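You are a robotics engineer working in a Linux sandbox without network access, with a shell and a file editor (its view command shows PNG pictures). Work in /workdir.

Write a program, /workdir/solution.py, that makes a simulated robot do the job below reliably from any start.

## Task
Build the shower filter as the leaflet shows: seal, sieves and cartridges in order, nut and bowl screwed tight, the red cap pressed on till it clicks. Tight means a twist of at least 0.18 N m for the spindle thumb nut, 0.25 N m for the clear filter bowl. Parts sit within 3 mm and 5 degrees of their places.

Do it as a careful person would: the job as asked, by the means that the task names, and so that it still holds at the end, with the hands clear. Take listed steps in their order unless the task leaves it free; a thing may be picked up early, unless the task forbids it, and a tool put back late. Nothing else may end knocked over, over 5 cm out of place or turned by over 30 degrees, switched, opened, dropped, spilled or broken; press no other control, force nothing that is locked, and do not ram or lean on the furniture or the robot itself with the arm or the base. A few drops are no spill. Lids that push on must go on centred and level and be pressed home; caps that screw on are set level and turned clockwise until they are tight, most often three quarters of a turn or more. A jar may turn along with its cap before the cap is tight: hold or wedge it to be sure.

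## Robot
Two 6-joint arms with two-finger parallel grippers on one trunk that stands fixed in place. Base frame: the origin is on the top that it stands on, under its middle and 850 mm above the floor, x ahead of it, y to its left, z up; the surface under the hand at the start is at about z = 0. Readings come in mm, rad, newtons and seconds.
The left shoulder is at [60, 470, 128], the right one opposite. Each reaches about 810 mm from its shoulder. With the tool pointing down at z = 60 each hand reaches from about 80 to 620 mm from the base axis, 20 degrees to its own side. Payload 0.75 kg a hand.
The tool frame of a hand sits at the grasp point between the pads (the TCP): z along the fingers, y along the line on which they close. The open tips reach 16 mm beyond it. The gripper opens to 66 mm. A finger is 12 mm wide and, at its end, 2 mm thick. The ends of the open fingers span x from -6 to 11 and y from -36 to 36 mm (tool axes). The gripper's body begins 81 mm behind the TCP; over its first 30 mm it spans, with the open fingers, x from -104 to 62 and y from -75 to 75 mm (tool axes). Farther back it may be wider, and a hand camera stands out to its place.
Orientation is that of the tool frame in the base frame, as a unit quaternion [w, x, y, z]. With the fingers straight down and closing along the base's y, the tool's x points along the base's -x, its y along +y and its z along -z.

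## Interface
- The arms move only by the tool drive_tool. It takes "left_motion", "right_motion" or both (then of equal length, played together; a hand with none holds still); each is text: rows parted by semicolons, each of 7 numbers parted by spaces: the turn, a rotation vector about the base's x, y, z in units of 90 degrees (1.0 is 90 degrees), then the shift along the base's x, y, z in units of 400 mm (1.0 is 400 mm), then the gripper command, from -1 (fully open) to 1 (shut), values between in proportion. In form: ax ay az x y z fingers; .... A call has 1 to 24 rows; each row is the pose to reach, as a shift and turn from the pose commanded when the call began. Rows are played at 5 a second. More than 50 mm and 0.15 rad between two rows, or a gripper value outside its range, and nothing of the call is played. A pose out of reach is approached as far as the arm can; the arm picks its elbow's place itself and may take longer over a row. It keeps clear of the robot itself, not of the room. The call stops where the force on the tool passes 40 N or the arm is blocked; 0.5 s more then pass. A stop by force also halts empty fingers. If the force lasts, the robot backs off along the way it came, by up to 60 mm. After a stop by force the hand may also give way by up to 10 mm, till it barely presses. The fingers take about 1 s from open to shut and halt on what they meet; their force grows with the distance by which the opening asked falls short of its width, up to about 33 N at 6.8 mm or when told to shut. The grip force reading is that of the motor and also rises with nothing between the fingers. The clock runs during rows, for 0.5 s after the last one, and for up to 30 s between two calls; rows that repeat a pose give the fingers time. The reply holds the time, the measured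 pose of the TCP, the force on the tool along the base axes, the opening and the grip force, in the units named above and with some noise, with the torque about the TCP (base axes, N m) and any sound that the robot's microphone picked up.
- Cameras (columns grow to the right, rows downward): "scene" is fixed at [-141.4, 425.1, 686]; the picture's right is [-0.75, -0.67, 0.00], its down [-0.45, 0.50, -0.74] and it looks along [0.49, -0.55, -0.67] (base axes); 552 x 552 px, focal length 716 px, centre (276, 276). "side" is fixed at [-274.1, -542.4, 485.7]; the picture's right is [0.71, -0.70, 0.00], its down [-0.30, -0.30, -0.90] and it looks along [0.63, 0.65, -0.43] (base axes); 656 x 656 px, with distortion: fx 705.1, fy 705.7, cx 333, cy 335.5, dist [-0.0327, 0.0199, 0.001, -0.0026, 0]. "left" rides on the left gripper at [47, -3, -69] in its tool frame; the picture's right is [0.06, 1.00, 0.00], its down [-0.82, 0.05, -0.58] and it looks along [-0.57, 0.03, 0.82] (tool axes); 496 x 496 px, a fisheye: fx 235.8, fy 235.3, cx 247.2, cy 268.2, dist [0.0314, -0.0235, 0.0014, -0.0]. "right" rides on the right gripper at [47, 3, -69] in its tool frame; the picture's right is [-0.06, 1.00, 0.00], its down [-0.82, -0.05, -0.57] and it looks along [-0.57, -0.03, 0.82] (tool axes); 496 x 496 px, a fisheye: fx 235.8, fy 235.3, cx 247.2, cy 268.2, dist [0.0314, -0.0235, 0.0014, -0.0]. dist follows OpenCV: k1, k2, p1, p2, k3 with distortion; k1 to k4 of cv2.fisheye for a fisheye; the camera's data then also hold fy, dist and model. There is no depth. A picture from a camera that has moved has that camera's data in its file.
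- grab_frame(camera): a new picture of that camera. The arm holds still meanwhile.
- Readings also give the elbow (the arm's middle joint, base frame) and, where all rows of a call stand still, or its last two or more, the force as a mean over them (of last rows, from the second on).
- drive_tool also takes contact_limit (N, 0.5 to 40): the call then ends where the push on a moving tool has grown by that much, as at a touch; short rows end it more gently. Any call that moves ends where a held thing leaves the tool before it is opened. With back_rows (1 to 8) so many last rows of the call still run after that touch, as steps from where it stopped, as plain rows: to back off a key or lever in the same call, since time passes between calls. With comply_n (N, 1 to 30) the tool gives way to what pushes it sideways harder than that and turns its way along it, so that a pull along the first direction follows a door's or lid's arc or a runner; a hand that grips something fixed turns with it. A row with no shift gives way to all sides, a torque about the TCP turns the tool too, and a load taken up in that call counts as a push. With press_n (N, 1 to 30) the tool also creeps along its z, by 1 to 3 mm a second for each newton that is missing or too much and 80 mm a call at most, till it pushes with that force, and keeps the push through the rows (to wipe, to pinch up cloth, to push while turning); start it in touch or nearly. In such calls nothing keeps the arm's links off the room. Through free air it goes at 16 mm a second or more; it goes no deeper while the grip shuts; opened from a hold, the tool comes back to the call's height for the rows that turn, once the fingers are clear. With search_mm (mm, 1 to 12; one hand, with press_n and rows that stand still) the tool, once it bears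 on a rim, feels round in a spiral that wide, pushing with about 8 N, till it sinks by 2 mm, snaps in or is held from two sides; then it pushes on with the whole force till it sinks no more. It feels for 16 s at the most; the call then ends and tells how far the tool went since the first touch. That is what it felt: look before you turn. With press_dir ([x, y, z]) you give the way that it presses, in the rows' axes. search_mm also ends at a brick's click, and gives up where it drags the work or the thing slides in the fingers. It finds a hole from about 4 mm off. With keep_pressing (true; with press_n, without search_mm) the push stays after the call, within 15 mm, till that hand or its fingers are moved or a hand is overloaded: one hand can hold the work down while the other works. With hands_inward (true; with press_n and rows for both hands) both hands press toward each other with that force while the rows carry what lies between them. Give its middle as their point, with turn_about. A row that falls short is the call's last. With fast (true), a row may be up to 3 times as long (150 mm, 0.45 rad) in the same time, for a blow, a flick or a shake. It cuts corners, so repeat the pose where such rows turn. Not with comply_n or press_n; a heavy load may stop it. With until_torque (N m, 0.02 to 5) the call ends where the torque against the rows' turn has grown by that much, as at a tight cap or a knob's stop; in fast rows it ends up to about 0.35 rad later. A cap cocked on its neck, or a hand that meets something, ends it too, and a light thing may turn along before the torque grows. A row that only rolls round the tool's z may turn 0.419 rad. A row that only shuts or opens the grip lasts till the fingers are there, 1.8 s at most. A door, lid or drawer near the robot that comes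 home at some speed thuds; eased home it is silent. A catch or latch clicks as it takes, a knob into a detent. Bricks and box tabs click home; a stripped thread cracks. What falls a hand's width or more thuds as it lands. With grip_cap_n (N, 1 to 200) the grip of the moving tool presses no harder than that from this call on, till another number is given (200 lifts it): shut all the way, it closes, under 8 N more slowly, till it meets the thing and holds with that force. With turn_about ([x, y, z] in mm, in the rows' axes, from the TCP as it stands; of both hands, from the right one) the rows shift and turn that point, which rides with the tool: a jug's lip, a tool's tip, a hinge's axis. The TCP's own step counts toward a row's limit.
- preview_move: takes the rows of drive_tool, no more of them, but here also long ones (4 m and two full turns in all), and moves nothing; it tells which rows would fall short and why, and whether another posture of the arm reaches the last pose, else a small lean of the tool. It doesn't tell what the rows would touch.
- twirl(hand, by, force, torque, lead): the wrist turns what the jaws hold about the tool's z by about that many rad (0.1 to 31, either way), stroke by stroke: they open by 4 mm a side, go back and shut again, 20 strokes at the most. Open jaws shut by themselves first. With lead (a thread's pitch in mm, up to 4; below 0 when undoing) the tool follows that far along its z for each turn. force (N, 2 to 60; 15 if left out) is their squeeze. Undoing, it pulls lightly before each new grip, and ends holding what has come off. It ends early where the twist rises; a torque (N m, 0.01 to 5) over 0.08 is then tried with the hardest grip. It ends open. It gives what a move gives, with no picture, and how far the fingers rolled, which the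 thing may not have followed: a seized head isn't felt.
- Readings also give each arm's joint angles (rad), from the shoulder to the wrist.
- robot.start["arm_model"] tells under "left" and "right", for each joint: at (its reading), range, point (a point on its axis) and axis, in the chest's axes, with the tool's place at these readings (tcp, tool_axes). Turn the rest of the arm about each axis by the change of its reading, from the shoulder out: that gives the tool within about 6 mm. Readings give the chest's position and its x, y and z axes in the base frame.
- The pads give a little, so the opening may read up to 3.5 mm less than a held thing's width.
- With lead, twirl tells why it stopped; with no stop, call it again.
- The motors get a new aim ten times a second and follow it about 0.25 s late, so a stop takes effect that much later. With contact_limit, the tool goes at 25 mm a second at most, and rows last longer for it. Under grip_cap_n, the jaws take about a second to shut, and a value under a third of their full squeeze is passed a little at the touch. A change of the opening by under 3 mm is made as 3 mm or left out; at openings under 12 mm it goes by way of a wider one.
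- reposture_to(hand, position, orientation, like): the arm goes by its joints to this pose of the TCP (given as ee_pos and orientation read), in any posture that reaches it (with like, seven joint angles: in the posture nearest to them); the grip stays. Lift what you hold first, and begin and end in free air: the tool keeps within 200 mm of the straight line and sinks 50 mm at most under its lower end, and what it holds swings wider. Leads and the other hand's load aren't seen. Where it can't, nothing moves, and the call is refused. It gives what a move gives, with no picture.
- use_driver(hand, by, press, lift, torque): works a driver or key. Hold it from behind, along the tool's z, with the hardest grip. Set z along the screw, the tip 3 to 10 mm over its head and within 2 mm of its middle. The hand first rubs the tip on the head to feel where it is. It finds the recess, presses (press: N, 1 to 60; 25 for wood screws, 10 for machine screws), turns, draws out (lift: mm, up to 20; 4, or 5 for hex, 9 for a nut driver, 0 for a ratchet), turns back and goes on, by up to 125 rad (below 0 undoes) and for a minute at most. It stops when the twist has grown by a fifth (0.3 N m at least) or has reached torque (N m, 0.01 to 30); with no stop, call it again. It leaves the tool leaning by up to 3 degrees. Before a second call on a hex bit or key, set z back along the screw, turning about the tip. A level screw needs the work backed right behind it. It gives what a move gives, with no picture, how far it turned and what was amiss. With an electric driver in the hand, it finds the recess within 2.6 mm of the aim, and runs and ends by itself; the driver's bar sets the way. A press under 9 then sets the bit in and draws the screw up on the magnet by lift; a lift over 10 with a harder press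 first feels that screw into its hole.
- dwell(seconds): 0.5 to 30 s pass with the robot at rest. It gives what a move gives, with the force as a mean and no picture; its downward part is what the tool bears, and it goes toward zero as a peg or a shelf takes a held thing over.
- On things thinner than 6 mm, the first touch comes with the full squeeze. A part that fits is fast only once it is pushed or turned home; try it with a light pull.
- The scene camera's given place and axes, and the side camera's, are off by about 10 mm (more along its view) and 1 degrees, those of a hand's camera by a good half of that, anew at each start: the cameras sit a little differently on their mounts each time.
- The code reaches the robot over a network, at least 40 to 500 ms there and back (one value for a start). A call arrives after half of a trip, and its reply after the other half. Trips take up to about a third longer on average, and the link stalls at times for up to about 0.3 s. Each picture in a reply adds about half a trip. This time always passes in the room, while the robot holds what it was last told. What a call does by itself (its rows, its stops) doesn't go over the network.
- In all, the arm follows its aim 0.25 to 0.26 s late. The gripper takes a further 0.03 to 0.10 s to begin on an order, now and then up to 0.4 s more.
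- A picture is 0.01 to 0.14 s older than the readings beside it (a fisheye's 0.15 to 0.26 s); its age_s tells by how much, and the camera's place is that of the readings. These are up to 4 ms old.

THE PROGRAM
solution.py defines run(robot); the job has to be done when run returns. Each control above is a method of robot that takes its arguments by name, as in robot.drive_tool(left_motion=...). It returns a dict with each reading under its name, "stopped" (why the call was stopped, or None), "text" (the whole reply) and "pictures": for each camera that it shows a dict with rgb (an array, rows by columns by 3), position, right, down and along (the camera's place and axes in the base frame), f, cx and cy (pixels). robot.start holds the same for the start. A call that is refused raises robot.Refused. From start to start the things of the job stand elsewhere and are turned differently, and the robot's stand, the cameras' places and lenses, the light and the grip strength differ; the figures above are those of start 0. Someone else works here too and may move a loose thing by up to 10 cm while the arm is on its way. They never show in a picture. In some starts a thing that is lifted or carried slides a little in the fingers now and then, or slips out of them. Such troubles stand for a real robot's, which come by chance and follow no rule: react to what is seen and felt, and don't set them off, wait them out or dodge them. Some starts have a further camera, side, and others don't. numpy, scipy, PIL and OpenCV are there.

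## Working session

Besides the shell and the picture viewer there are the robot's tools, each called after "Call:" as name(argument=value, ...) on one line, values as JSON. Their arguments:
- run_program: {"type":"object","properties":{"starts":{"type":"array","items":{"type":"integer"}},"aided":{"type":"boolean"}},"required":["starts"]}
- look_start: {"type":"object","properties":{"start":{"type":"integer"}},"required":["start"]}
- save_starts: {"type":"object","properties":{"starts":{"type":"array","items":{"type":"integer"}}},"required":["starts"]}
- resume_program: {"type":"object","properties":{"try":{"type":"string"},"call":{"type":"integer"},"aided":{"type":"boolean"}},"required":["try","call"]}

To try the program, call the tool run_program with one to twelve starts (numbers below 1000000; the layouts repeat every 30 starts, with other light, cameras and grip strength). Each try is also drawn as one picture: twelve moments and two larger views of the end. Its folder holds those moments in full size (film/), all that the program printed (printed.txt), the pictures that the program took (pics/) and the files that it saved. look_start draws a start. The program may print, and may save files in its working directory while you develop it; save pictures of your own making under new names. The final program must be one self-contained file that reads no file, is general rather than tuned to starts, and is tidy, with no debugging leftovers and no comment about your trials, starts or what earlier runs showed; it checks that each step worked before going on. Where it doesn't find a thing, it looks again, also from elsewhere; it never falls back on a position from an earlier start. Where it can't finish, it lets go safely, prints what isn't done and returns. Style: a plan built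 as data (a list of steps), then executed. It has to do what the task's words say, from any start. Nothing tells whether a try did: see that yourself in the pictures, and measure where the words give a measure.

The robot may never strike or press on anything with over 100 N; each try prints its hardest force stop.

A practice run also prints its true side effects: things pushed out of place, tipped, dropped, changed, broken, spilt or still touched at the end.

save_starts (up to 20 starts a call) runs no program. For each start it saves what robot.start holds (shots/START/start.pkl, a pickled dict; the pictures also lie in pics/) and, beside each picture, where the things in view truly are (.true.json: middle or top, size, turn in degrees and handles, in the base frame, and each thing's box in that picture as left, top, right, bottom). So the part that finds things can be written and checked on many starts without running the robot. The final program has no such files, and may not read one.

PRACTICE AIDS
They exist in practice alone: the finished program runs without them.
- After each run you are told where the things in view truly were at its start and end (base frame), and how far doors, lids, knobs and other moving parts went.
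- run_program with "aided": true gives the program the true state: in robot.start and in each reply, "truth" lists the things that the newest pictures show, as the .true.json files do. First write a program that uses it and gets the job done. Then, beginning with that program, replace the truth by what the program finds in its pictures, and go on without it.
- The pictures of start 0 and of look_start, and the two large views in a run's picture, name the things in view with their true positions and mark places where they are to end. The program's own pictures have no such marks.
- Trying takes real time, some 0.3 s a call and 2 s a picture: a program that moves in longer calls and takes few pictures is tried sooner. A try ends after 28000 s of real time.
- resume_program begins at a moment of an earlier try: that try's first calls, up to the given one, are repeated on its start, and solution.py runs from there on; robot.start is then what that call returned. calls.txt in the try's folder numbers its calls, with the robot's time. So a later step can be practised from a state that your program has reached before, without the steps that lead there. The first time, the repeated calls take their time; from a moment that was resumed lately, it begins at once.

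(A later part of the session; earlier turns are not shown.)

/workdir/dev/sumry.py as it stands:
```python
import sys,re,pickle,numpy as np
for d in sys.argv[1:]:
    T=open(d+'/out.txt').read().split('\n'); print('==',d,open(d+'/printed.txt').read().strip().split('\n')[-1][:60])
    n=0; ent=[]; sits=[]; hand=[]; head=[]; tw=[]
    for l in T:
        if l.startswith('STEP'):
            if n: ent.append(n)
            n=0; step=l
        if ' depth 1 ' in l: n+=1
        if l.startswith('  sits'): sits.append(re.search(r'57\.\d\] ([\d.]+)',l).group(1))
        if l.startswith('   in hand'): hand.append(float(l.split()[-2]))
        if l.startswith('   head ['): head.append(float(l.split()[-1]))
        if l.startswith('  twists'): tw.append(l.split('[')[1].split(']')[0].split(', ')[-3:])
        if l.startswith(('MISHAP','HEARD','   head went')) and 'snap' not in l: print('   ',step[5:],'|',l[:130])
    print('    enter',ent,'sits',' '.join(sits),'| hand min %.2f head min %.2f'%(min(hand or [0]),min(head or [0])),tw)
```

Call:
run_program(starts=[7,16,39,12,13,14], aided=true)

```text
start 7: the program ran to its end; ended at 834 s after 621 calls; force stops 0; side effects: none; picture: runs/038_start7/film.png
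truly, at the start (base frame, mm): filter head middle [185.0, -82.0, 71.0], turned -78.0 degrees; seal ring middle [165.0, -305.0, 14.0], turned -90.0 degrees; sieve disc middle [237.0, 190.0, 8.0], turned -90.0 degrees; sieve disc middle [237.0, 130.0, 8.0], turned -90.0 degrees; white floss cartridge middle [165.0, 99.0, 15.0], turned -90.0 degrees; black carbon cartridge middle [165.0, 221.0, 15.0], turned -90.0 degrees; orange bead cartridge middle [165.0, 160.0, 15.0], turned -90.0 degrees; spindle thumb nut middle [160.0, -215.0, 11.0], turned -90.0 degrees; clear filter bowl middle [232.0, -220.0, 69.0], turned -90.0 degrees; red vent cap middle [240.0, -305.0, 12.0], turned -90.0 degrees; shower filter leaflet middle [450.0, -50.0, 133.0], turned -90.0 degrees; cartridge tray middle [200.0, 160.0, 6.0], turned -90.0 degrees; filter parts tray middle [200.0, -260.0, 6.0], turned -90.0 degrees
truly, at the end (base frame, mm): filter head middle [184.0, -78.0, 71.0], turned -77.0 degrees; seal ring middle [183.0, -78.0, 33.0], turned -19.0 degrees; sieve disc middle [235.0, 190.0, 8.0], turned -91.0 degrees; sieve disc middle [183.0, -79.0, 48.0], turned -98.0 degrees; white floss cartridge middle [162.0, 100.0, 15.0], turned -91.0 degrees; black carbon cartridge middle [163.0, 222.0, 15.0], turned -91.0 degrees; orange bead cartridge middle [162.0, 161.0, 15.0], turned -91.0 degrees; spindle thumb nut middle [160.0, -214.0, 11.0], turned -90.0 degrees; clear filter bowl middle [232.0, -220.0, 69.0], turned -90.0 degrees; red vent cap middle [240.0, -305.0, 12.0], turned -90.0 degrees; filter parts tray middle [200.0, -260.0, 6.0], turned -90.0 degrees; cartridge tray middle [197.0, 161.0, 6.0], turned -91.0 degrees; shower filter leaflet middle [450.0, -50.0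, 133.0], turned -90.0 degrees
stack the white cartridge: the white cartridge is nowhere to be seen
stack the white cartridge: the white cartridge is nowhere to be seen
stack the white cartridge: the white cartridge is nowhere to be seen
stack the white cartridge: the white cartridge does not show clearly
stack the white cartridge: the white cartridge does not show clearly
stack the white cartridge: the white cartridge does not show clearly
Not done: stack the white cartridge; stack the black cartridge; stack the orange cartridge; stack the upper sieve; set the nut on the spindle; screw the nut tight; set the bowl on the head; screw the bowl tight; set the red cap on the bowl; press the red cap till it clicks

start 16: the program ran to its end; ended at 1574 s after 978 calls; force stops 0; side effects: none; picture: runs/038_start16/film.png
truly, at the start (base frame, mm): filter head middle [224.0, -44.0, 71.0], turned -76.0 degrees; seal ring middle [215.0, -305.0, 14.0], turned -90.0 degrees; sieve disc middle [287.0, 190.0, 8.0], turned -90.0 degrees; sieve disc middle [287.0, 130.0, 8.0], turned -90.0 degrees; white floss cartridge middle [215.0, 99.0, 15.0], turned -90.0 degrees; black carbon cartridge middle [215.0, 221.0, 15.0], turned -90.0 degrees; orange bead cartridge middle [215.0, 160.0, 15.0], turned -90.0 degrees; spindle thumb nut middle [210.0, -215.0, 11.0], turned -90.0 degrees; clear filter bowl middle [282.0, -220.0, 69.0], turned -90.0 degrees; red vent cap middle [290.0, -305.0, 12.0], turned -90.0 degrees; cartridge tray middle [250.0, 160.0, 6.0], turned -90.0 degrees; shower filter leaflet middle [500.0, -50.0, 133.0], turned -90.0 degrees; filter parts tray middle [250.0, -260.0, 6.0], turned -90.0 degrees
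truly, at the end (base frame, mm): filter head middle [221.0, -47.0, 71.0], turned -82.0 degrees; seal ring middle [221.0, -48.0, 33.0], turned -11.0 degrees; sieve disc middle [220.0, -47.0, 122.0], turned -104.0 degrees; sieve disc middle [221.0, -48.0, 48.0], turned -101.0 degrees; white floss cartridge middle [221.0, -47.0, 63.0], turned -67.0 degrees; black carbon cartridge middle [220.0, -47.0, 85.0], turned -78.0 degrees; orange bead cartridge middle [221.0, -47.0, 107.0], turned -158.0 degrees; spindle thumb nut middle [221.0, -47.0, 133.0], turned -140.0 degrees; clear filter bowl middle [221.0, -47.0, 100.0], turned 76.0 degrees; red vent cap middle [221.0, -47.0, 164.0], turned -52.0 degrees; filter parts tray middle [250.0, -260.0, 6.0], turned -90.0 degrees; cartridge tray middle [246.0, 161.0, 6.0], turned -90.0 degrees; shower filter leaflet middle [500.0, -50.0, 133.0], turned -90.0 degrees
stack the lower sieve: the left hand has met something
stack the black cartridge: the left hand has met something
The filter is built.

start 39: the program ran to its end; ended at 1556 s after 948 calls; force stops 0; side effects: none; picture: runs/038_start39/film.png
truly, at the start (base frame, mm): filter head middle [201.0, -33.0, 71.0], turned -108.0 degrees; seal ring middle [165.0, -255.0, 14.0], turned -90.0 degrees; sieve disc middle [233.0, 245.0, 8.0], turned -93.0 degrees; sieve disc middle [230.0, 185.0, 8.0], turned -93.0 degrees; white floss cartridge middle [157.0, 157.0, 15.0], turned -93.0 degrees; black carbon cartridge middle [163.0, 279.0, 15.0], turned -93.0 degrees; orange bead cartridge middle [160.0, 218.0, 15.0], turned -93.0 degrees; spindle thumb nut middle [160.0, -165.0, 11.0], turned -90.0 degrees; clear filter bowl middle [232.0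, -170.0, 69.0], turned -90.0 degrees; red vent cap middle [240.0, -255.0, 12.0], turned -90.0 degrees; shower filter leaflet middle [450.0, 0.0, 133.0], turned -90.0 degrees; filter parts tray middle [200.0, -210.0, 6.0], turned -90.0 degrees; cartridge tray middle [195.0, 217.0, 6.0], turned -93.0 degrees
truly, at the end (base frame, mm): filter head middle [199.0, -24.0, 71.0], turned -111.0 degrees; seal ring middle [198.0, -23.0, 33.0], turned -53.0 degrees; sieve disc middle [199.0, -24.0, 122.0], turned -104.0 degrees; sieve disc middle [199.0, -23.0, 48.0], turned -99.0 degrees; white floss cartridge middle [199.0, -24.0, 63.0], turned -61.0 degrees; black carbon cartridge middle [198.0, -24.0, 85.0], turned -73.0 degrees; orange bead cartridge middle [198.0, -24.0, 107.0], turned -70.0 degrees; spindle thumb nut middle [199.0, -24.0, 133.0], turned -134.0 degrees; clear filter bowl middle [199.0, -24.0, 100.0], turned 17.0 degrees; red vent cap middle [199.0, -24.0, 164.0], turned -63.0 degrees; filter parts tray middle [200.0, -211.0, 6.0], turned -90.0 degrees; cartridge tray middle [195.0, 216.0, 6.0], turned -93.0 degrees; shower filter leaflet middle [450.0, 0.0, 133.0], turned -90.0 degrees
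stack the white cartridge: the white cartridge does not show clearly
The filter is built.

start 12: the program ran to its end; ended at 1060 s after 712 calls; force stops 0; side effects: none; picture: runs/038_start12/film.png
truly, at the start (base frame, mm): filter head middle [318.0, -75.0, 71.0], turned -91.0 degrees; seal ring middle [265.0, -305.0, 14.0], turned -90.0 degrees; sieve disc middle [337.0, 190.0, 8.0], turned -90.0 degrees; sieve disc middle [337.0, 130.0, 8.0], turned -90.0 degrees; white floss cartridge middle [265.0, 99.0, 15.0], turned -90.0 degrees; black carbon cartridge middle [265.0, 221.0, 15.0], turned -90.0 degrees; orange bead cartridge middle [265.0, 160.0, 15.0], turned -90.0 degrees; spindle thumb nut middle [260.0, -215.0, 11.0], turned -90.0 degrees; clear filter bowl middle [332.0, -220.0, 69.0], turned -90.0 degrees; red vent cap middle [340.0, -305.0, 12.0], turned -90.0 degrees; cartridge tray middle [300.0, 160.0, 6.0], turned -90.0 degrees; filter parts tray middle [300.0, -260.0, 6.0], turned -90.0 degrees; shower filter leaflet middle [550.0, -50.0, 133.0], turned -90.0 degrees
truly, at the end (base frame, mm): filter head middle [319.0, -69.0, 71.0], turned -90.0 degrees; seal ring middle [319.0, -69.0, 33.0], turned -68.0 degrees; sieve disc middle [338.0, 191.0, 8.0], turned -90.0 degrees; sieve disc middle [319.0, -68.0, 48.0], turned -87.0 degrees; white floss cartridge middle [266.0, 99.0, 15.0], turned -90.0 degrees; black carbon cartridge middle [266.0, 221.0, 15.0], turned -90.0 degrees; orange bead cartridge middle [266.0, 160.0, 15.0], turned -90.0 degrees; spindle thumb nut middle [260.0, -215.0, 11.0], turned -90.0 degrees; clear filter bowl middle [332.0, -220.0, 69.0], turned -90.0 degrees; red vent cap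 middle [340.0, -305.0, 12.0], turned -90.0 degrees; filter parts tray middle [300.0, -260.0, 6.0], turned -90.0 degrees; cartridge tray middle [301.0, 160.0, 6.0], turned -90.0 degrees
stack the lower sieve: the left hand has met something
stack the white cartridge: the white cartridge does not show clearly
stack the white cartridge: the white cartridge does not show clearly
stack the white cartridge: the white cartridge does not show clearly
stack the white cartridge: the white cartridge does not show clearly
stack the white cartridge: the white cartridge does not show clearly
stack the white cartridge: the white cartridge does not show clearly
Not done: stack the white cartridge; stack the black cartridge; stack the orange cartridge; stack the upper sieve; set the nut on the spindle; screw the nut tight; set the bowl on the head; screw the bowl tight; set the red cap on the bowl; press the red cap till it clicks

start 13: the program ran to its end; ended at 2176 s after 1444 calls; force stops 0; side effects: none; picture: runs/038_start13/film.png
truly, at the start (base frame, mm): filter head middle [278.0, -70.0, 71.0], turned -88.0 degrees; seal ring middle [262.0, -296.0, 14.0], turned -92.0 degrees; sieve disc middle [337.0, 190.0, 8.0], turned -90.0 degrees; sieve disc middle [337.0, 130.0, 8.0], turned -90.0 degrees; white floss cartridge middle [265.0, 99.0, 15.0], turned -90.0 degrees; black carbon cartridge middle [265.0, 221.0, 15.0], turned -90.0 degrees; orange bead cartridge middle [265.0, 160.0, 15.0], turned -90.0 degrees; spindle thumb nut middle [260.0, -206.0, 11.0], turned -92.0 degrees; clear filter bowl middle [331.0, -213.0, 69.0], turned -92.0 degrees; red vent cap middle [337.0, -298.0, 12.0], turned -92.0 degrees; cartridge tray middle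 [300.0, 160.0, 6.0], turned -90.0 degrees; filter parts tray middle [298.0, -252.0, 6.0], turned -92.0 degrees; shower filter leaflet middle [550.0, -50.0, 133.0], turned -90.0 degrees
truly, at the end (base frame, mm): filter head middle [274.0, -64.0, 71.0], turned -96.0 degrees; seal ring middle [274.0, -64.0, 33.0], turned -37.0 degrees; sieve disc middle [274.0, -65.0, 48.0], turned -100.0 degrees; sieve disc middle [273.0, -64.0, 122.0], turned -104.0 degrees; white floss cartridge middle [274.0, -65.0, 63.0], turned -66.0 degrees; black carbon cartridge middle [274.0, -65.0, 85.0], turned -63.0 degrees; orange bead cartridge middle [274.0, -64.0, 107.0], turned -101.0 degrees; spindle thumb nut middle [274.0, -64.0, 133.0], turned -91.0 degrees; clear filter bowl middle [274.0, -64.0, 100.0], turned 70.0 degrees; red vent cap middle [274.0, -64.0, 164.0], turned -56.0 degrees; filter parts tray middle [298.0, -256.0, 6.0], turned -91.0 degrees; cartridge tray middle [300.0, 160.0, 6.0], turned -90.0 degrees
stack the lower sieve: the left hand has met something
stack the white cartridge: the left hand has met something
stack the white cartridge: the left hand has met something
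stack the orange cartridge: the left hand has met something
stack the orange cartridge: the left hand has met something
stack the orange cartridge: the left hand has met something
stack the orange cartridge: the left hand has met something
stack the orange cartridge: the left hand has met something
The filter is built.

start 14: the program ran to its end; ended at 1696 s after 930 calls; force stops 0; side effects: none; picture: runs/038_start14/film.png
truly, at the start (base frame, mm): filter head middle [326.0, -77.0, 71.0], turned -93.0 degrees; seal ring middle [265.0, -305.0, 14.0], turned -90.0 degrees; sieve disc middle [337.0, 190.0, 8.0], turned -90.0 degrees; sieve disc middle [337.0, 130.0, 8.0], turned -90.0 degrees; white floss cartridge middle [265.0, 99.0, 15.0], turned -90.0 degrees; black carbon cartridge middle [265.0, 221.0, 15.0], turned -90.0 degrees; orange bead cartridge middle [265.0, 160.0, 15.0], turned -90.0 degrees; spindle thumb nut middle [260.0, -215.0, 11.0], turned -90.0 degrees; clear filter bowl middle [332.0, -220.0, 69.0], turned -90.0 degrees; red vent cap middle [340.0, -305.0, 12.0], turned -90.0 degrees; cartridge tray middle [300.0, 160.0, 6.0], turned -90.0 degrees; filter parts tray middle [300.0, -260.0, 6.0], turned -90.0 degrees; shower filter leaflet middle [550.0, -50.0, 133.0], turned -90.0 degrees
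truly, at the end (base frame, mm): filter head middle [330.0, -76.0, 71.0], turned -98.0 degrees; seal ring middle [331.0, -76.0, 33.0], turned -77.0 degrees; sieve disc middle [330.0, -76.0, 122.0], turned -96.0 degrees; sieve disc middle [330.0, -76.0, 48.0], turned -93.0 degrees; white floss cartridge middle [330.0, -76.0, 63.0], turned -57.0 degrees; black carbon cartridge middle [330.0, -76.0, 85.0], turned -51.0 degrees; orange bead cartridge middle [330.0, -76.0, 107.0], turned -132.0 degrees; spindle thumb nut middle [330.0, -76.0, 133.0], turned -153.0 degrees; clear filter bowl middle [330.0, -76.0, 100.0], turned 69.0 degrees; red vent cap middle [330.0, -76.0, 164.0], turned -65.0 degrees; filter parts tray middle [300.0, -260.0, 6.0], turned -90.0 degrees; cartridge tray middle [300.0, 160.0, 6.0], turned -90.0 degrees
The filter is built.
```

```bash
cd /workdir && python3 dev/sumry.py runs/038_start{7,16,39,12,13,14} | grep -v "MISHAP"; for s in 7 12 39; do echo; grep -m14 "white" runs/038_start$s/out.txt | cut -c1-140 | grep -v places; done; grep -h -B3 "MISHAP the left hand has met" runs/038_start{13,16,12}/out.txt | cut -c1-130 | head -60
```

```text
== runs/038_start7 Not done: stack the white cartridge; stack the black cartrid
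    enter [1] sits 0.73 0.67 0.34 0.38 0.34 0.3 0.35 | hand min 0.57 head min 0.45 []
== runs/038_start16 The filter is built.
    enter [1, 1, 1, 1, 1, 1, 1, 1, 1] sits 0.78 0.31 0.76 0.79 0.4 0.89 0.78 0.84 0.74 0.66 0.78 0.83 0.88 0.95 | hand min 0.53 head min 0.40 [['0.29', '0.32', '0.34'], ['0.44', '0.45', '0.49']]
== runs/038_start39 The filter is built.
    enter [1, 2, 2, 2, 1, 1, 1] sits 0.81 0.71 0.35 0.77 0.84 0.84 0.87 0.78 0.71 0.82 0.79 0.89 0.92 | hand min 0.70 head min 0.46 [['0.33', '0.31', '0.37'], ['0.41', '0.46', '0.52']]
== runs/038_start12 Not done: stack the white cartridge; stack the black cartrid
    enter [1, 1] sits 0.79 0.36 0.72 0.35 0.42 0.36 0.38 0.39 | hand min 0.52 head min 0.45 []
== runs/038_start13 The filter is built.
    enter [1, 1, 2, 3, 1, 1, 1, 1, 1, 1, 2, 1, 1, 1, 2] sits 0.82 0.37 0.73 0.41 0.39 0.79 0.8 0.35 0.37 0.38 0.38 0.32 0.84 0.81 0.75 0.66 0.8 0.74 0.86 0.9 | hand min 0.51 head min 0.42 [['0.28', '0.31', '0.35'], ['0.37', '0.48', '0.56']]
== runs/038_start14 The filter is built.
    enter [2, 1, 1, 1, 1, 1, 1] sits 0.87 0.72 0.74 0.89 0.86 0.7 0.77 0.69 0.77 0.8 0.94 0.95 | hand min 0.62 head min 0.48 [['0.34', '0.32', '0.35'], ['0.42', '0.44', '0.48']]

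   find white cartridge 0.38 [ 207.6 -268.5    4. ] 3
   find white cartridge 0.42 [244.3 131.2   4. ] 5
   find white cartridge 0.24 [ 278.8 -229.4    4. ] 2
   find white cartridge 0.48 [169.8 100.3   4. ] 4
   find white cartridge 0.25 [ 302.1 -173.9    4. ] 2
   find white cartridge 0.49 [170.5 100.9   4. ] 5
   find white cartridge 0.0 None 1
   find white cartridge 0.32 [171.   98.9   4. ] 4
STEP stack the white cartridge 0
   find white cartridge 0.29 [ 251.2 -198.9    4. ] 3
   find white cartridge 0.49 [167.2 100.1   4. ] 2
   find white cartridge 0.0 None 1
   find white cartridge 0.19 [ 327.7 -190.3    4. ] 2
   find white cartridge 0.24 [ 212.1 -134.2    4. ] 4

   find white cartridge 0.0 None 1
   find white cartridge 0.5 [330.2 131.6   4. ] 5
   find white cartridge 0.55 [329.6 130.    4. ] 6
   find white cartridge 0.51 [327.9 190.    4. ] 6
STEP stack the white cartridge 0
   find white cartridge 0.45 [328.2 190.    4. ] 4
   find white cartridge 0.43 [327.9 194.    4. ] 5
   find white cartridge 0.4 [260.6 100.9   4. ] 2
   find white cartridge 0.57 [331.3 188.4   4. ] 5
   find white cartridge 0.44 [260.1  99.8   4. ] 5
   find white cartridge 0.49 [327.7 194.    4. ] 5
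   find white cartridge 0.41 [260.6 100.9   4. ] 2
   find white cartridge 0.32 [263.1 101.4   4. ] 5

   find white cartridge 0.65 [230.8 176.9   4. ] 2
   find white cartridge 0.52 [157.4 158.2   4. ] 5
   find white cartridge 0.59 [156.8 157.8   4. ] 6
   find white cartridge 0.4 [156.7 156.5   4. ] 6
STEP stack the white cartridge 0
   find white cartridge 0.48 [157. 157.   4.] 3
   find white cartridge 0.61 [233. 245.   4.] 6
   find white cartridge 0.49 [157.2 156.6   4. ] 5
   find white cartridge 0.67 [232.9 245.    4. ] 2
   find white cartridge 0.47 [158.3 155.5   4. ] 4
   find white cartridge 0.65 [232.9 244.8   4. ] 2
   find white cartridge 0.47 [158.3 156.    4. ] 4
   find white cartridge 0.66 [233. 245.   4.] 2
  137 l depth 1 [0.1 0.2 0. ] F [ 0.3 -2.   1.9] M [15.  5.  0.] w 32.8 10.4  
  138 l depth 4 [ 0.3 -0.2  1.3] F [ 0.  -0.4  2.1] M [11.  9.  1.] w 32.8 9.8  
  139 l depth 7 [ 0.2 -0.5  2.1] F [0.4 0.3 1.6] M [14.  7. -4.] w 32.8 10.5  
MISHAP the left hand has met something
--
  272 l depth 1 [ 0.1  0.3 -0.8] F [-1.3  0.2  1. ] M [ 9.  1. -5.] w 35.1 12.3  
  273 l depth 4 [ 0.5 -0.2  0.2] F [ 0.3 -0.2  1.6] M [11.  2.  3.] w 35.1 12.2  
  274 l depth 7 [ 0.2 -0.3  0.4] F [ 1.1 -0.3  2. ] M [11.  8. -2.] w 35.1 12.2  
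MISHAP the left hand has met something
--
  380 l depth 1 [ 0.2 -0.1  1.6] F [ 0.7 -0.5  1.2] M [12.  9.  0.] w 34.8 12.0  
  381 l depth 4 [ 0.3 -0.1  1.3] F [ 0.5 -0.4  2.8] M [10.  6. -1.] w 34.8 12.8  
  382 l depth 7 [0.  0.2 1.3] F [-0.1 -0.9  1.1] M [10.  6.  1.] w 34.8 12.2  
MISHAP the left hand has met something
--
  548 l depth 1 [ 0.2 -0.   2.2] F [ 0.4 -0.8  2.4] M [ 9.  4. -1.] w 35.0 12.9  
  549 l depth 4 [-0.1  0.3  2.5] F [ 0.3 -0.4  1.7] M [5. 4. 2.] w 35.0 12.1  
  550 l depth 7 [ 0.3 -0.2  3.5] F [0.  0.5 2.3] M [17.  5.  2.] w 35.0 12.8  
MISHAP the left hand has met something
--
  606 l depth 1 [0.2 0.3 1.2] F [ 0.  -0.7  2.5] M [13.  7.  2.] w 34.8 12.1  
  607 l depth 4 [-0.3 -0.1  2.4] F [ 0.6 -0.8  1.5] M [12.  7. -2.] w 34.8 13.3  
  608 l depth 7 [-0.1  0.   2.6] F [-0.2 -0.7  1.5] M [9. 4. 1.] w 34.8 12.6  
MISHAP the left hand has met something
--
  666 l depth 1 [0.  0.6 0.4] F [ 0.5 -0.9  1.2] M [6. 4. 0.] w 33.3 9.9  
  667 l depth 4 [-0.2  0.5  2.1] F [ 0.2 -0.7  2.5] M [13.  3.  3.] w 33.3 9.5  
  668 l depth 7 [-0.4 -0.3  1.8] F [0.3 1.3 2.2] M [13.  3. -1.] w 33.3 10.0  
MISHAP the left hand has met something
--
  721 l depth 1 [ 0.3 -0.3  1.7] F [-1.3  0.4  5.5] M [17.  6. -2.] w 32.8 9.9  
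  722 l depth 4 [0.2 0.9 0.7] F [0.4 0.3 2. ] M [10.  8.  4.] w 32.8 9.5  
  723 l depth 7 [-0.4  0.6  0.7] F [ 0.5 -1.8  2.3] M [14.  5. -2.] w 32.8 10.1  
MISHAP the left hand has met something
--
  797 l depth 4 [ 0.3 -0.6  5.4] F [-0.6  0.7  4.8] M [15.  1. -2.] w 32.8 10.3  
  798 l depth 7 [ 0.3 -0.1  4.7] F [-0.5  0.3  2. ] M [15.  7. -2.] w 32.8 10.2  
  799 l z 121 [-0.2 -0.2  5.9] F [0.2 1.1 3.9] M [18.  2. -1.] w 32.8 10.5  
MISHAP the left hand has met something
--
  142 l depth 1 [ 0.  -0.7  1.1] F [-0.3 -0.3  2.7] M [9. 9. 2.] w 32.8 9.5  
  143 l depth 4 [ 0.4 -0.4  1.2] F [0.5 0.  2.1] M [ 7.  2. -1.] w 32.8 10.4  
  144 l depth 7 [0.5 0.1 0.4] F [ 0.7 -0.9  1.2] M [12. 10.  1.] w 32.8 9.8  
MISHAP the left hand has met something
--
  314 l depth 1 [-0.3 -0.2  1.8] F [-0.2 -0.3  2. ] M [13.  1.  5.] w 35.3 10.1  
  315 l depth 4 [-0.3  0.1  1. ] F [ 0.1 -0.9  2. ] M [10.  5.  3.] w 35.3 9.2  
  316 l depth 7 [-0.3  0.3  1.5] F [ 0.2 -0.5  1.2] M [11.  3. -1.] w 35.3 9.6  
MISHAP the left hand has met something
--
  141 l depth 1 [-0.   0.3  0.1] F [ 0.5 -0.2  1.1] M [11.  2.  1.] w 32.9 10.0  
  142 l depth 4 [0.1 0.  1.4] F [ 0.8 -2.3  2.1] M [10.  6.  4.] w 32.9 9.6  
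  143 l depth 7 [ 0.3 -0.3  3.2] F [ 0.1 -0.8  2.3] M [13.  6.  1.] w 32.9 9.8  
MISHAP the left hand has met something
```

```bash
cd /workdir && wc -l src/*.py && cat src/a_geom.py src/b_view.py
```

```text
  131 src/a_geom.py
  253 src/b_view.py
  199 src/c_arm.py
  136 src/d_shape.py
  193 src/e_scene.py
  292 src/f_cell.py
  308 src/g_job.py
 1512 total
"""Builds the shower filter: seal, sieves and cartridges, thumb nut, bowl, vent cap.

Lengths are in mm and angles in rad unless a name says otherwise.
"""
from dataclasses import dataclass, replace

import cv2
import numpy as np
from scipy.spatial.transform import Rotation

UP = np.array([0.0, 0.0, 1.0])
HANDS = ("left", "right")


class Mishap(Exception):
    """Something went amiss that another attempt may put right."""


# ---------------------------------------------------------------- geometry

def vec(*values):
    return np.array(values, float)


def norm(v):
    return np.linalg.norm(v, axis=-1)


def unit(v):
    return v / (norm(v)[..., None] + 1e-12)


def turn(rotvec):
    return cv2.Rodrigues(np.asarray(rotvec, float))[0]


def turn_between(R0, R1):
    return Rotation.from_matrix(R1 @ R0.T).as_rotvec()


def wrap(angle):
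    return (angle + np.pi) % (2 * np.pi) - np.pi


def flat(angle):
    """Level unit vectors with these headings."""
    return np.stack([np.cos(angle), np.sin(angle), 0 * angle], -1)


def at_height(place, z):
    return vec(place[0], place[1], z)


def attitude(heading, lean=0.0, roll=0.0):
    """Tool axes: fingers down, leaned toward the heading, rolled about themselves."""
    down = np.diag([-1.0, 1.0, -1.0])
    return turn(UP * heading) @ turn([0, -lean, 0]) @ down @ turn(UP * roll)


class Chain:
    """Kinematics of one arm in the base frame."""

    USED = [0, 1, 3, 4, 5, 6]

    def __init__(self, start, hand):
        model = start["arm_model"][hand]
        origin, axes = np.array(start["chest position"]), np.array(start["chest axes"])
        self.zero = np.array(model["at"])[self.USED]
        self.limits = np.array(model["range"])[self.USED]
        self.points = origin + np.array(model["point"])[self.USED] @ axes
        self.axes = unit(np.array(model["axis"])[self.USED] @ axes)
        self.tcp = origin + np.array(model["tcp"]) @ axes
        self.tool = Rotation.from_matrix((np.array(model["tool_axes"]) @ axes).T).as_matrix()

    def frames(self, q):
        """Tool place and axes, and each joint's axis and a point on it."""
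        R, shift, axes, points = np.eye(3), np.zeros(3), [], []
        for axis, point, angle in zip(self.axes, self.points, q - self.zero):
            axes.append(R @ axis)
            points.append(R @ point + shift)
            R = R @ turn(axis * angle)
            shift = points[-1] - R @ point
        return R @ self.tcp + shift, R @ self.tool, np.array(axes), np.array(points)

    def pose(self, q):
        return self.frames(q)[:2]

    def jacobian(self, q):
        p, _, axes, points = self.frames(q)
        return np.vstack([np.cross(axes, p - points).T, axes.T])

    def solve(self, p, R, q):
        """Joint angles near q for this pose, or None where it is out of reach."""
        q, scale = np.array(q, float), vec(1, 1, 1, 200, 200, 200)
        for _ in range(40):
            p0, R0 = self.pose(q)
            miss = np.r_[p - p0, turn_between(R0, R)] * scale
            if norm(miss) < 0.01:
                inside = (q > self.limits[:, 0] + 0.06) & (q < self.limits[:, 1] - 0.06)
                return q if inside.all() and 0.42 < q[2] < 2.88 else None
            J = self.jacobian(q) * scale[:, None]
            step = np.linalg.solve(J.T @ J + np.eye(6), J.T @ miss)
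            q += step * min(1.0, 0.4 / np.abs(step).max())
        return None


class RealChain(Chain):
    """The arm as it really is at given readings, with the errors that calibration finds."""

    SPREAD = vec(0.015, 0.01, 0.01, 0.05, 0.05, 0.05,      # joint zeros
                 *[0.007] * 6,                             # joint gains
                 3, 3, 3, 0.008, 0.008,                    # shift and tilt of the foot
                 1, 1, 1, 0.005, 0.005, 0.005)             # shift and twist of the camera mount

    def __init__(self, start, hand):
        super().__init__(start, hand)
        self.errors = np.zeros(len(self.SPREAD))

    def frames(self, q):
        zeros, gains, shift, tilt, _ = np.split(self.errors, [6, 12, 15, 17])
        p, R, axes, points = super().frames(q + zeros + gains * (q - self.zero))
        B = turn([*tilt, 0])
        shift = shift + points[0] - B @ points[0]
        return B @ p + shift, B @ R, axes @ B.T, points @ B.T + shift

    def error_slopes(self, q):
        """How each error shifts the camera's mount and turns it about the TCP."""
        p, R, _, points = self.frames(q)
        J, level, none = self.jacobian(q), np.eye(3)[:2], np.zeros((3, 3))
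        tilt = np.vstack([np.cross(level, p - points[0]).T, level.T])
        return np.hstack([J, J * (q - self.zero), np.eye(6)[:, :3], tilt, np.block([[R, none], [none, R]])])


# ---------------------------------------------------------------- pictures

class View:
    """A hand camera's picture, with the joint readings and the best known camera pose."""

    def __init__(self, picture, arm, q):
        self.arm, self.q, self.opening = arm, q, arm.opening
        self.raw = picture["rgb"]
        self.rgb = cv2.GaussianBlur(self.raw.astype(np.float32), (0, 0), 0.7)
        self.focal = vec(picture["f"], picture.get("fy", picture["f"]))
        self.centre = vec(picture["cx"], picture["cy"])
        self.dist = np.array(picture["dist"], float)[:4]
        self.slack, self.fingers, self.facing = np.zeros(6), None, None
        self.update()

    def update(self):
        """Work out the true poses of tool and camera from the arm's calibration."""
        tcp, R = self.arm.real.pose(self.q)
        self.tcp, self.tool = tcp + self.slack[:3], turn(self.slack[3:]) @ R
        shift, twist = np.split(self.arm.real.errors[-6:], 2)
        mount = self.tool @ turn(twist)
        self.eye, self.axes = self.tcp + mount @ (self.arm.eye + shift), mount @ self.arm.eye_axes

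    def bend(self, angle):
        return angle * np.polyval(np.r_[self.dist[::-1], 1.0], angle * angle)

    def pixels(self, points):
        d = (points - self.eye) @ self.axes
        r = np.hypot(d[..., 0], d[..., 1]) + 1e-9
        angle = np.minimum(np.arctan2(r, d[..., 2]), 1.5)
        return d[..., :2] * (self.bend(angle) / r)[..., None] * self.focal + self.centre

    def rays(self, uv):
        """Directions in the camera's own axes."""
        d = (uv - self.centre) / self.focal
        angles = np.linspace(0, 1.5, 600)
        angle = np.interp(norm(d), self.bend(angles), angles)[..., None]
        return np.concatenate([unit(d) * np.sin(angle), np.cos(angle)], -1)

    def sample(self, uv, image=None):
        xy = uv.reshape(-1, uv.shape[-2], 2).astype(np.float32)
        image = self.rgb if image is None else image
        out = cv2.remap(image, xy[..., 0], xy[..., 1], cv2.INTER_LINEAR)
        return out.reshape(uv.shape[:-1] + image.shape[2:])

    def in_field(self, uv):
        inside = ((uv > 4) & (uv < np.array(self.raw.shape[1::-1]) - 5)).all(-1)
        return inside & (norm((uv - self.centre) / self.focal) < 1.08)

    def shows(self, uv):
        """Whether these pixels lie in the picture, clear of the fingers in front of them."""
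        if self.fingers is None:
            outlines = [self.finger(sign) for sign in (1, -1)]
            if self.facing:
                outlines.append(self.facing.finger(np.sign((self.eye - self.facing.tcp) @ self.facing.tool[:, 1])))
            self.fingers = np.zeros(self.raw.shape[:2], np.float32)
            for outline in outlines:
                cv2.fillPoly(self.fingers, [np.round(self.pixels(outline)).astype(np.int32)], 1.0)
            self.fingers = cv2.dilate(self.fingers, np.ones((5, 5)))
        return self.in_field(uv) & (self.sample(uv, self.fingers) < 0.5)

    def finger(self, sign):
        """Points around one finger of the camera's hand."""
        corners = (np.vstack([FINGER, FINGER_BACK]) + vec(0, self.opening / 2, 0)) * vec(1, sign, 1)
        return self.tcp + np.vstack(np.linspace(corners, np.roll(corners, -1, 0), 8, axis=1)) @ self.tool.T

    def across(self, points, tangents):
        """Pixels of contour points and their normals, on the tangents' right side."""
        uv = self.pixels(points)
        t = unit(self.pixels(points + 0.05 * tangents) - uv)
        return uv, np.stack([-t[..., 1], t[..., 0]], -1)

    def edges(self, points, tangents, reach, rate):
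        """Find a contour's edges within reach pixels; rate(left, right) scores colour pairs."""
        uv, normal = self.across(points, tangents)
        steps = np.arange(-reach - 1.0, reach + 1.01, 0.5)
        colours = self.sample(uv[:, None] + steps[:, None] * normal[:, None])
        score = rate(colours[:, :-4], colours[:, 4:])
        rows, best = np.arange(len(uv)), np.clip(score.argmax(1), 1, score.shape[1] - 2)
        a, b, c = (score[rows, best + k] for k in (-1, 0, 1))
        shift = steps[best + 2] + 0.25 * (a - c) / np.minimum(a - 2 * b + c, -1e-6)
        shift = np.where((b >= a) & (b >= c), shift, 0.0)
        uv = uv + normal * shift[:, None]
        along = np.stack([normal[:, 1], -normal[:, 0]], -1)
        planes = unit(np.cross(self.rays(uv), self.rays(uv + along)))
        sides = self.sample(uv[:, None] + vec(-2.5, 2.5)[:, None] * normal[:, None])
        return planes, np.where((b >= a) & (b >= c) & self.in_field(uv), b, 0.0), sides

    def misses(self, points, planes):
        """Pixels by which points miss their edges, and the slopes of that per mm."""
        d = points - self.eye
        slopes = planes @ self.axes.T * (self.focal[0] / norm(d))[:, None]
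        miss = (slopes * d).sum(1)
        return miss, slopes - d * (miss / norm(d) ** 2)[:, None]


def warmth(rgb):
    return rgb[..., 0] - rgb[..., 1]


def cauchy(miss, scale):
    return 1.0 / (1.0 + (miss / scale) ** 2)


# ---------------------------------------------------------------- calibration

FINGER = vec([16.6, 18.5, -23.2], [8.75, 0.5, 16.7], [-0.9, 0.0, 15.7], [-19.6, 5.45, -32.2])
FINGER_BACK = vec([-30, 10, -65], [0, 60, -65], [22, 40, -55])
TRAY_HALF, TRAY_RIM, TRAY_FLOOR = vec(95, 80), 12.0, 4.0


def finger_outline(opening):
    """Points and tangents of both fingers' outlines in tool axes, the finger on their left."""
    corners = FINGER + vec(0, opening / 2, 0)
    shares = (np.linspace(0, 0.93, 12), np.linspace(0.2, 0.8, 5), np.linspace(0.06, 1, 14))
    spans = np.diff(corners, axis=0)
    points = np.vstack([c + s[:, None] * d for c, d, s in zip(corners, spans, shares)])
    tangents = np.vstack([np.tile(unit(d), (len(s), 1)) for d, s in zip(spans, shares)])
    mirror = vec(1, -1, 1)
    return np.vstack([points, points * mirror]), np.vstack([tangents, -tangents * mirror])


def find_mount(view):
    """Find from the fingers' outlines how the camera really sits on its hand."""
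    arm = view.arm
    points, tangents = (a @ view.tool.T for a in finger_outline(view.opening))
    points += view.tcp
    shifts = np.mgrid[-18:19:2, -14:15:2, -21:22:3].reshape(3, -1).T.astype(float)
    normal = view.across(points, tangents)[1]
    uv = view.pixels(points - (shifts @ view.tool.T)[:, None])
    grey = view.rgb.mean(2) + 5
    contrast = view.sample(uv + 3 * normal, grey) / np.maximum(view.sample(uv - 3 * normal, grey), 1)
    change = np.r_[shifts[np.clip(contrast - 1, -0.2, 1).sum(1).argmax()], 0, 0, 0]
    eye, axes, prior = arm.eye, arm.eye_axes, np.diag(vec(5, 5, 5, 0.008, 0.008, 0.008) ** -2.0)
    for reach in (6, 4, 3, 2, 2, 0):
        arm.eye, arm.eye_axes = eye + change[:3], turn(change[3:]) @ axes
        view.update()
        if reach:
            planes, score, _ = view.edges(points, tangents, reach, lambda a, b: (b - a).mean(-1))
            miss, slopes = view.misses(points, planes)
            miss += 0.2
            weight = (score > 12) * cauchy(miss, reach / 5) / 0.4 ** 2
            J = -np.hstack([slopes @ view.tool, np.cross(points - view.eye, slopes) @ view.tool])
            change -= np.linalg.solve(J.T * weight @ J + prior, J.T @ (weight * miss) + prior @ change)
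    return np.mean((score > 12) & (np.abs(miss) < 0.7))


def tray_outline(tray, eye):
    """Points and tangents of a tray's outline as seen from eye, the tray on their left."""
    points, tangents = [], []
    for k in range(4):
        out = flat(tray[2] + k * np.pi / 2)
        along, reach = np.cross(UP, out), TRAY_HALF[1 - k % 2] - 12
        side = at_height(tray, 0) + out * TRAY_HALF[k % 2]
        z = 4.5 if (eye - side) @ out > 0 else TRAY_RIM - 0.3
        spots = np.arange(-reach, reach + 0.1, 5.0)[:, None]
        points.append(side + UP * z + along * spots)
        tangents.append(np.tile(along, (len(spots), 1)))
    return np.vstack(points), np.vstack(tangents)


def find_tray(view, side):
    """Place and heading of the teal tray on this side (+1 left, -1 right), or None."""
    cell, corner = 4.0, vec(-50, -600)
    grid = np.stack(np.meshgrid(np.arange(170), np.arange(300), indexing="ij"), -1) * cell + corner
    uv = view.pixels(np.dstack([grid, np.full(grid.shape[:2], 8.0)]))
    rgb = view.sample(uv)
    teal = np.clip(-warmth(rgb) / (rgb.sum(-1) + 30) * 25, -1, 1) * view.in_field(uv)
    patch = np.stack(np.meshgrid(*[np.arange(-36, 37) * cell] * 2, indexing="ij"), -1)
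    best = (0.0, None)
    for heading in np.radians(np.arange(0, 180, 5)):
        local = np.abs(patch @ turn(UP * heading)[:2, :2])
        beyond = (local - TRAY_HALF).max(-1)
        mask = 1.0 * ((beyond < 0) & (beyond > -30)) - 1.0 * ((beyond >= 0) & (beyond < 20))
        score = cv2.filter2D(teal.astype(np.float32), -1, mask / np.abs(mask).sum())
        score[grid[..., 1] * side < 0] = 0
        index = np.unravel_index(score.argmax(), score.shape)
        if score[index] > best[0]:
            best = (score[index], np.r_[grid[index], heading])
    return best[1] if best[0] > 0.4 else None


def tray_edges(view, tray, reach):
    """The tray's edges in a picture: points in the tray's own axes, and edge planes."""
    points, tangents = tray_outline(tray, view.eye)
    planes, score, sides = view.edges(points, tangents, reach, lambda a, b: warmth(b) - warmth(a))
    good = (score > 10) & (warmth(sides[:, 0]) < -4) & (warmth(sides[:, 1]) > 8)
    return (points[good] - at_height(tray, 0)) @ turn(UP * tray[2]), planes[good]


class Survey:
    """Calibrates both arms against the trays' edges."""

    SLACK = np.diag(np.repeat([0.6, 0.002], 3) ** -2.0)

    def __init__(self, arms, trays):
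        self.arms, self.trays, self.views = list(arms), np.array(trays), []

    def tray_terms(self, view):
        """Misses of a picture's tray edges, and their slopes by its pose and the trays' poses."""
        misses, rows = [], []
        for k, (tray, (local, planes)) in enumerate(zip(self.trays, view.tray_edges)):
            arms = local @ turn(UP * tray[2]).T
            miss, slopes = view.misses(arms + at_height(tray, 0), planes)
            by_tray = np.zeros((len(miss), 6))
            by_tray[:, 3 * k:3 * k + 3] = np.c_[slopes[:, :2], np.cross(arms, slopes)[:, 2]]
            by_turn = np.cross(arms + at_height(tray, 0) - view.tcp, slopes)
            misses.append(miss)
            rows.append(np.c_[-slopes, -by_turn, by_tray])
        return np.concatenate(misses), np.vstack(rows)

    def adjust(self):
        """One Gauss-Newton step for the arms' errors, the trays and each picture's own slack."""
        size = len(RealChain.SPREAD)
        H = np.diag(np.r_[RealChain.SPREAD, RealChain.SPREAD, [100, 100, 1] * 2] ** -2.0)
        b = H @ np.r_[self.arms[0].real.errors, self.arms[1].real.errors, np.zeros(6)]
        own_terms = []
        for view in self.views:
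            miss, rows = self.tray_terms(view)
            weight = cauchy(miss, max(view.reach / 6, 0.4)) / max(view.reach / 4, 0.5) ** 2
            own, shared = rows[:, :6], np.zeros((len(miss), len(b)))
            first = size * self.arms.index(view.arm)
            shared[:, first:first + size] = own @ view.arm.real.error_slopes(view.q)
            shared[:, -6:] = rows[:, 6:]
            inverse = np.linalg.inv(own.T * weight @ own + self.SLACK)
            link, pull = shared.T * weight @ own, own.T @ (weight * miss) + self.SLACK @ view.slack
            H += shared.T * weight @ shared - link @ inverse @ link.T
            b += shared.T @ (weight * miss) - link @ inverse @ pull
            own_terms.append((inverse, link, pull))
        step = -np.linalg.solve(H, b)
        for arm, change in zip(self.arms, np.split(step[:-6], 2)):
            arm.real.errors += change
        self.trays += step[-6:].reshape(2, 3)
        for view, (inverse, link, pull) in zip(self.views, own_terms):
            view.slack = view.slack - inverse @ (pull + link.T @ step)
            view.update()

    def add(self, views, reaches=(6, 3, 2)):
        """Take these pictures in, looking for their edges within ever fewer pixels."""
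        self.views += views
        for reach in reaches:
            for view in views:
                view.reach = reach
                view.tray_edges = [tray_edges(view, tray, reach) for tray in self.trays]
            for _ in range(3 if reach > 6 else 1):
                self.adjust()
        self.adjust()

    def agreement(self, view):
        """How many of a picture's tray edges lie where the calibration puts them."""
        return int((np.abs(self.tray_terms(view)[0]) < 0.6).sum())
```

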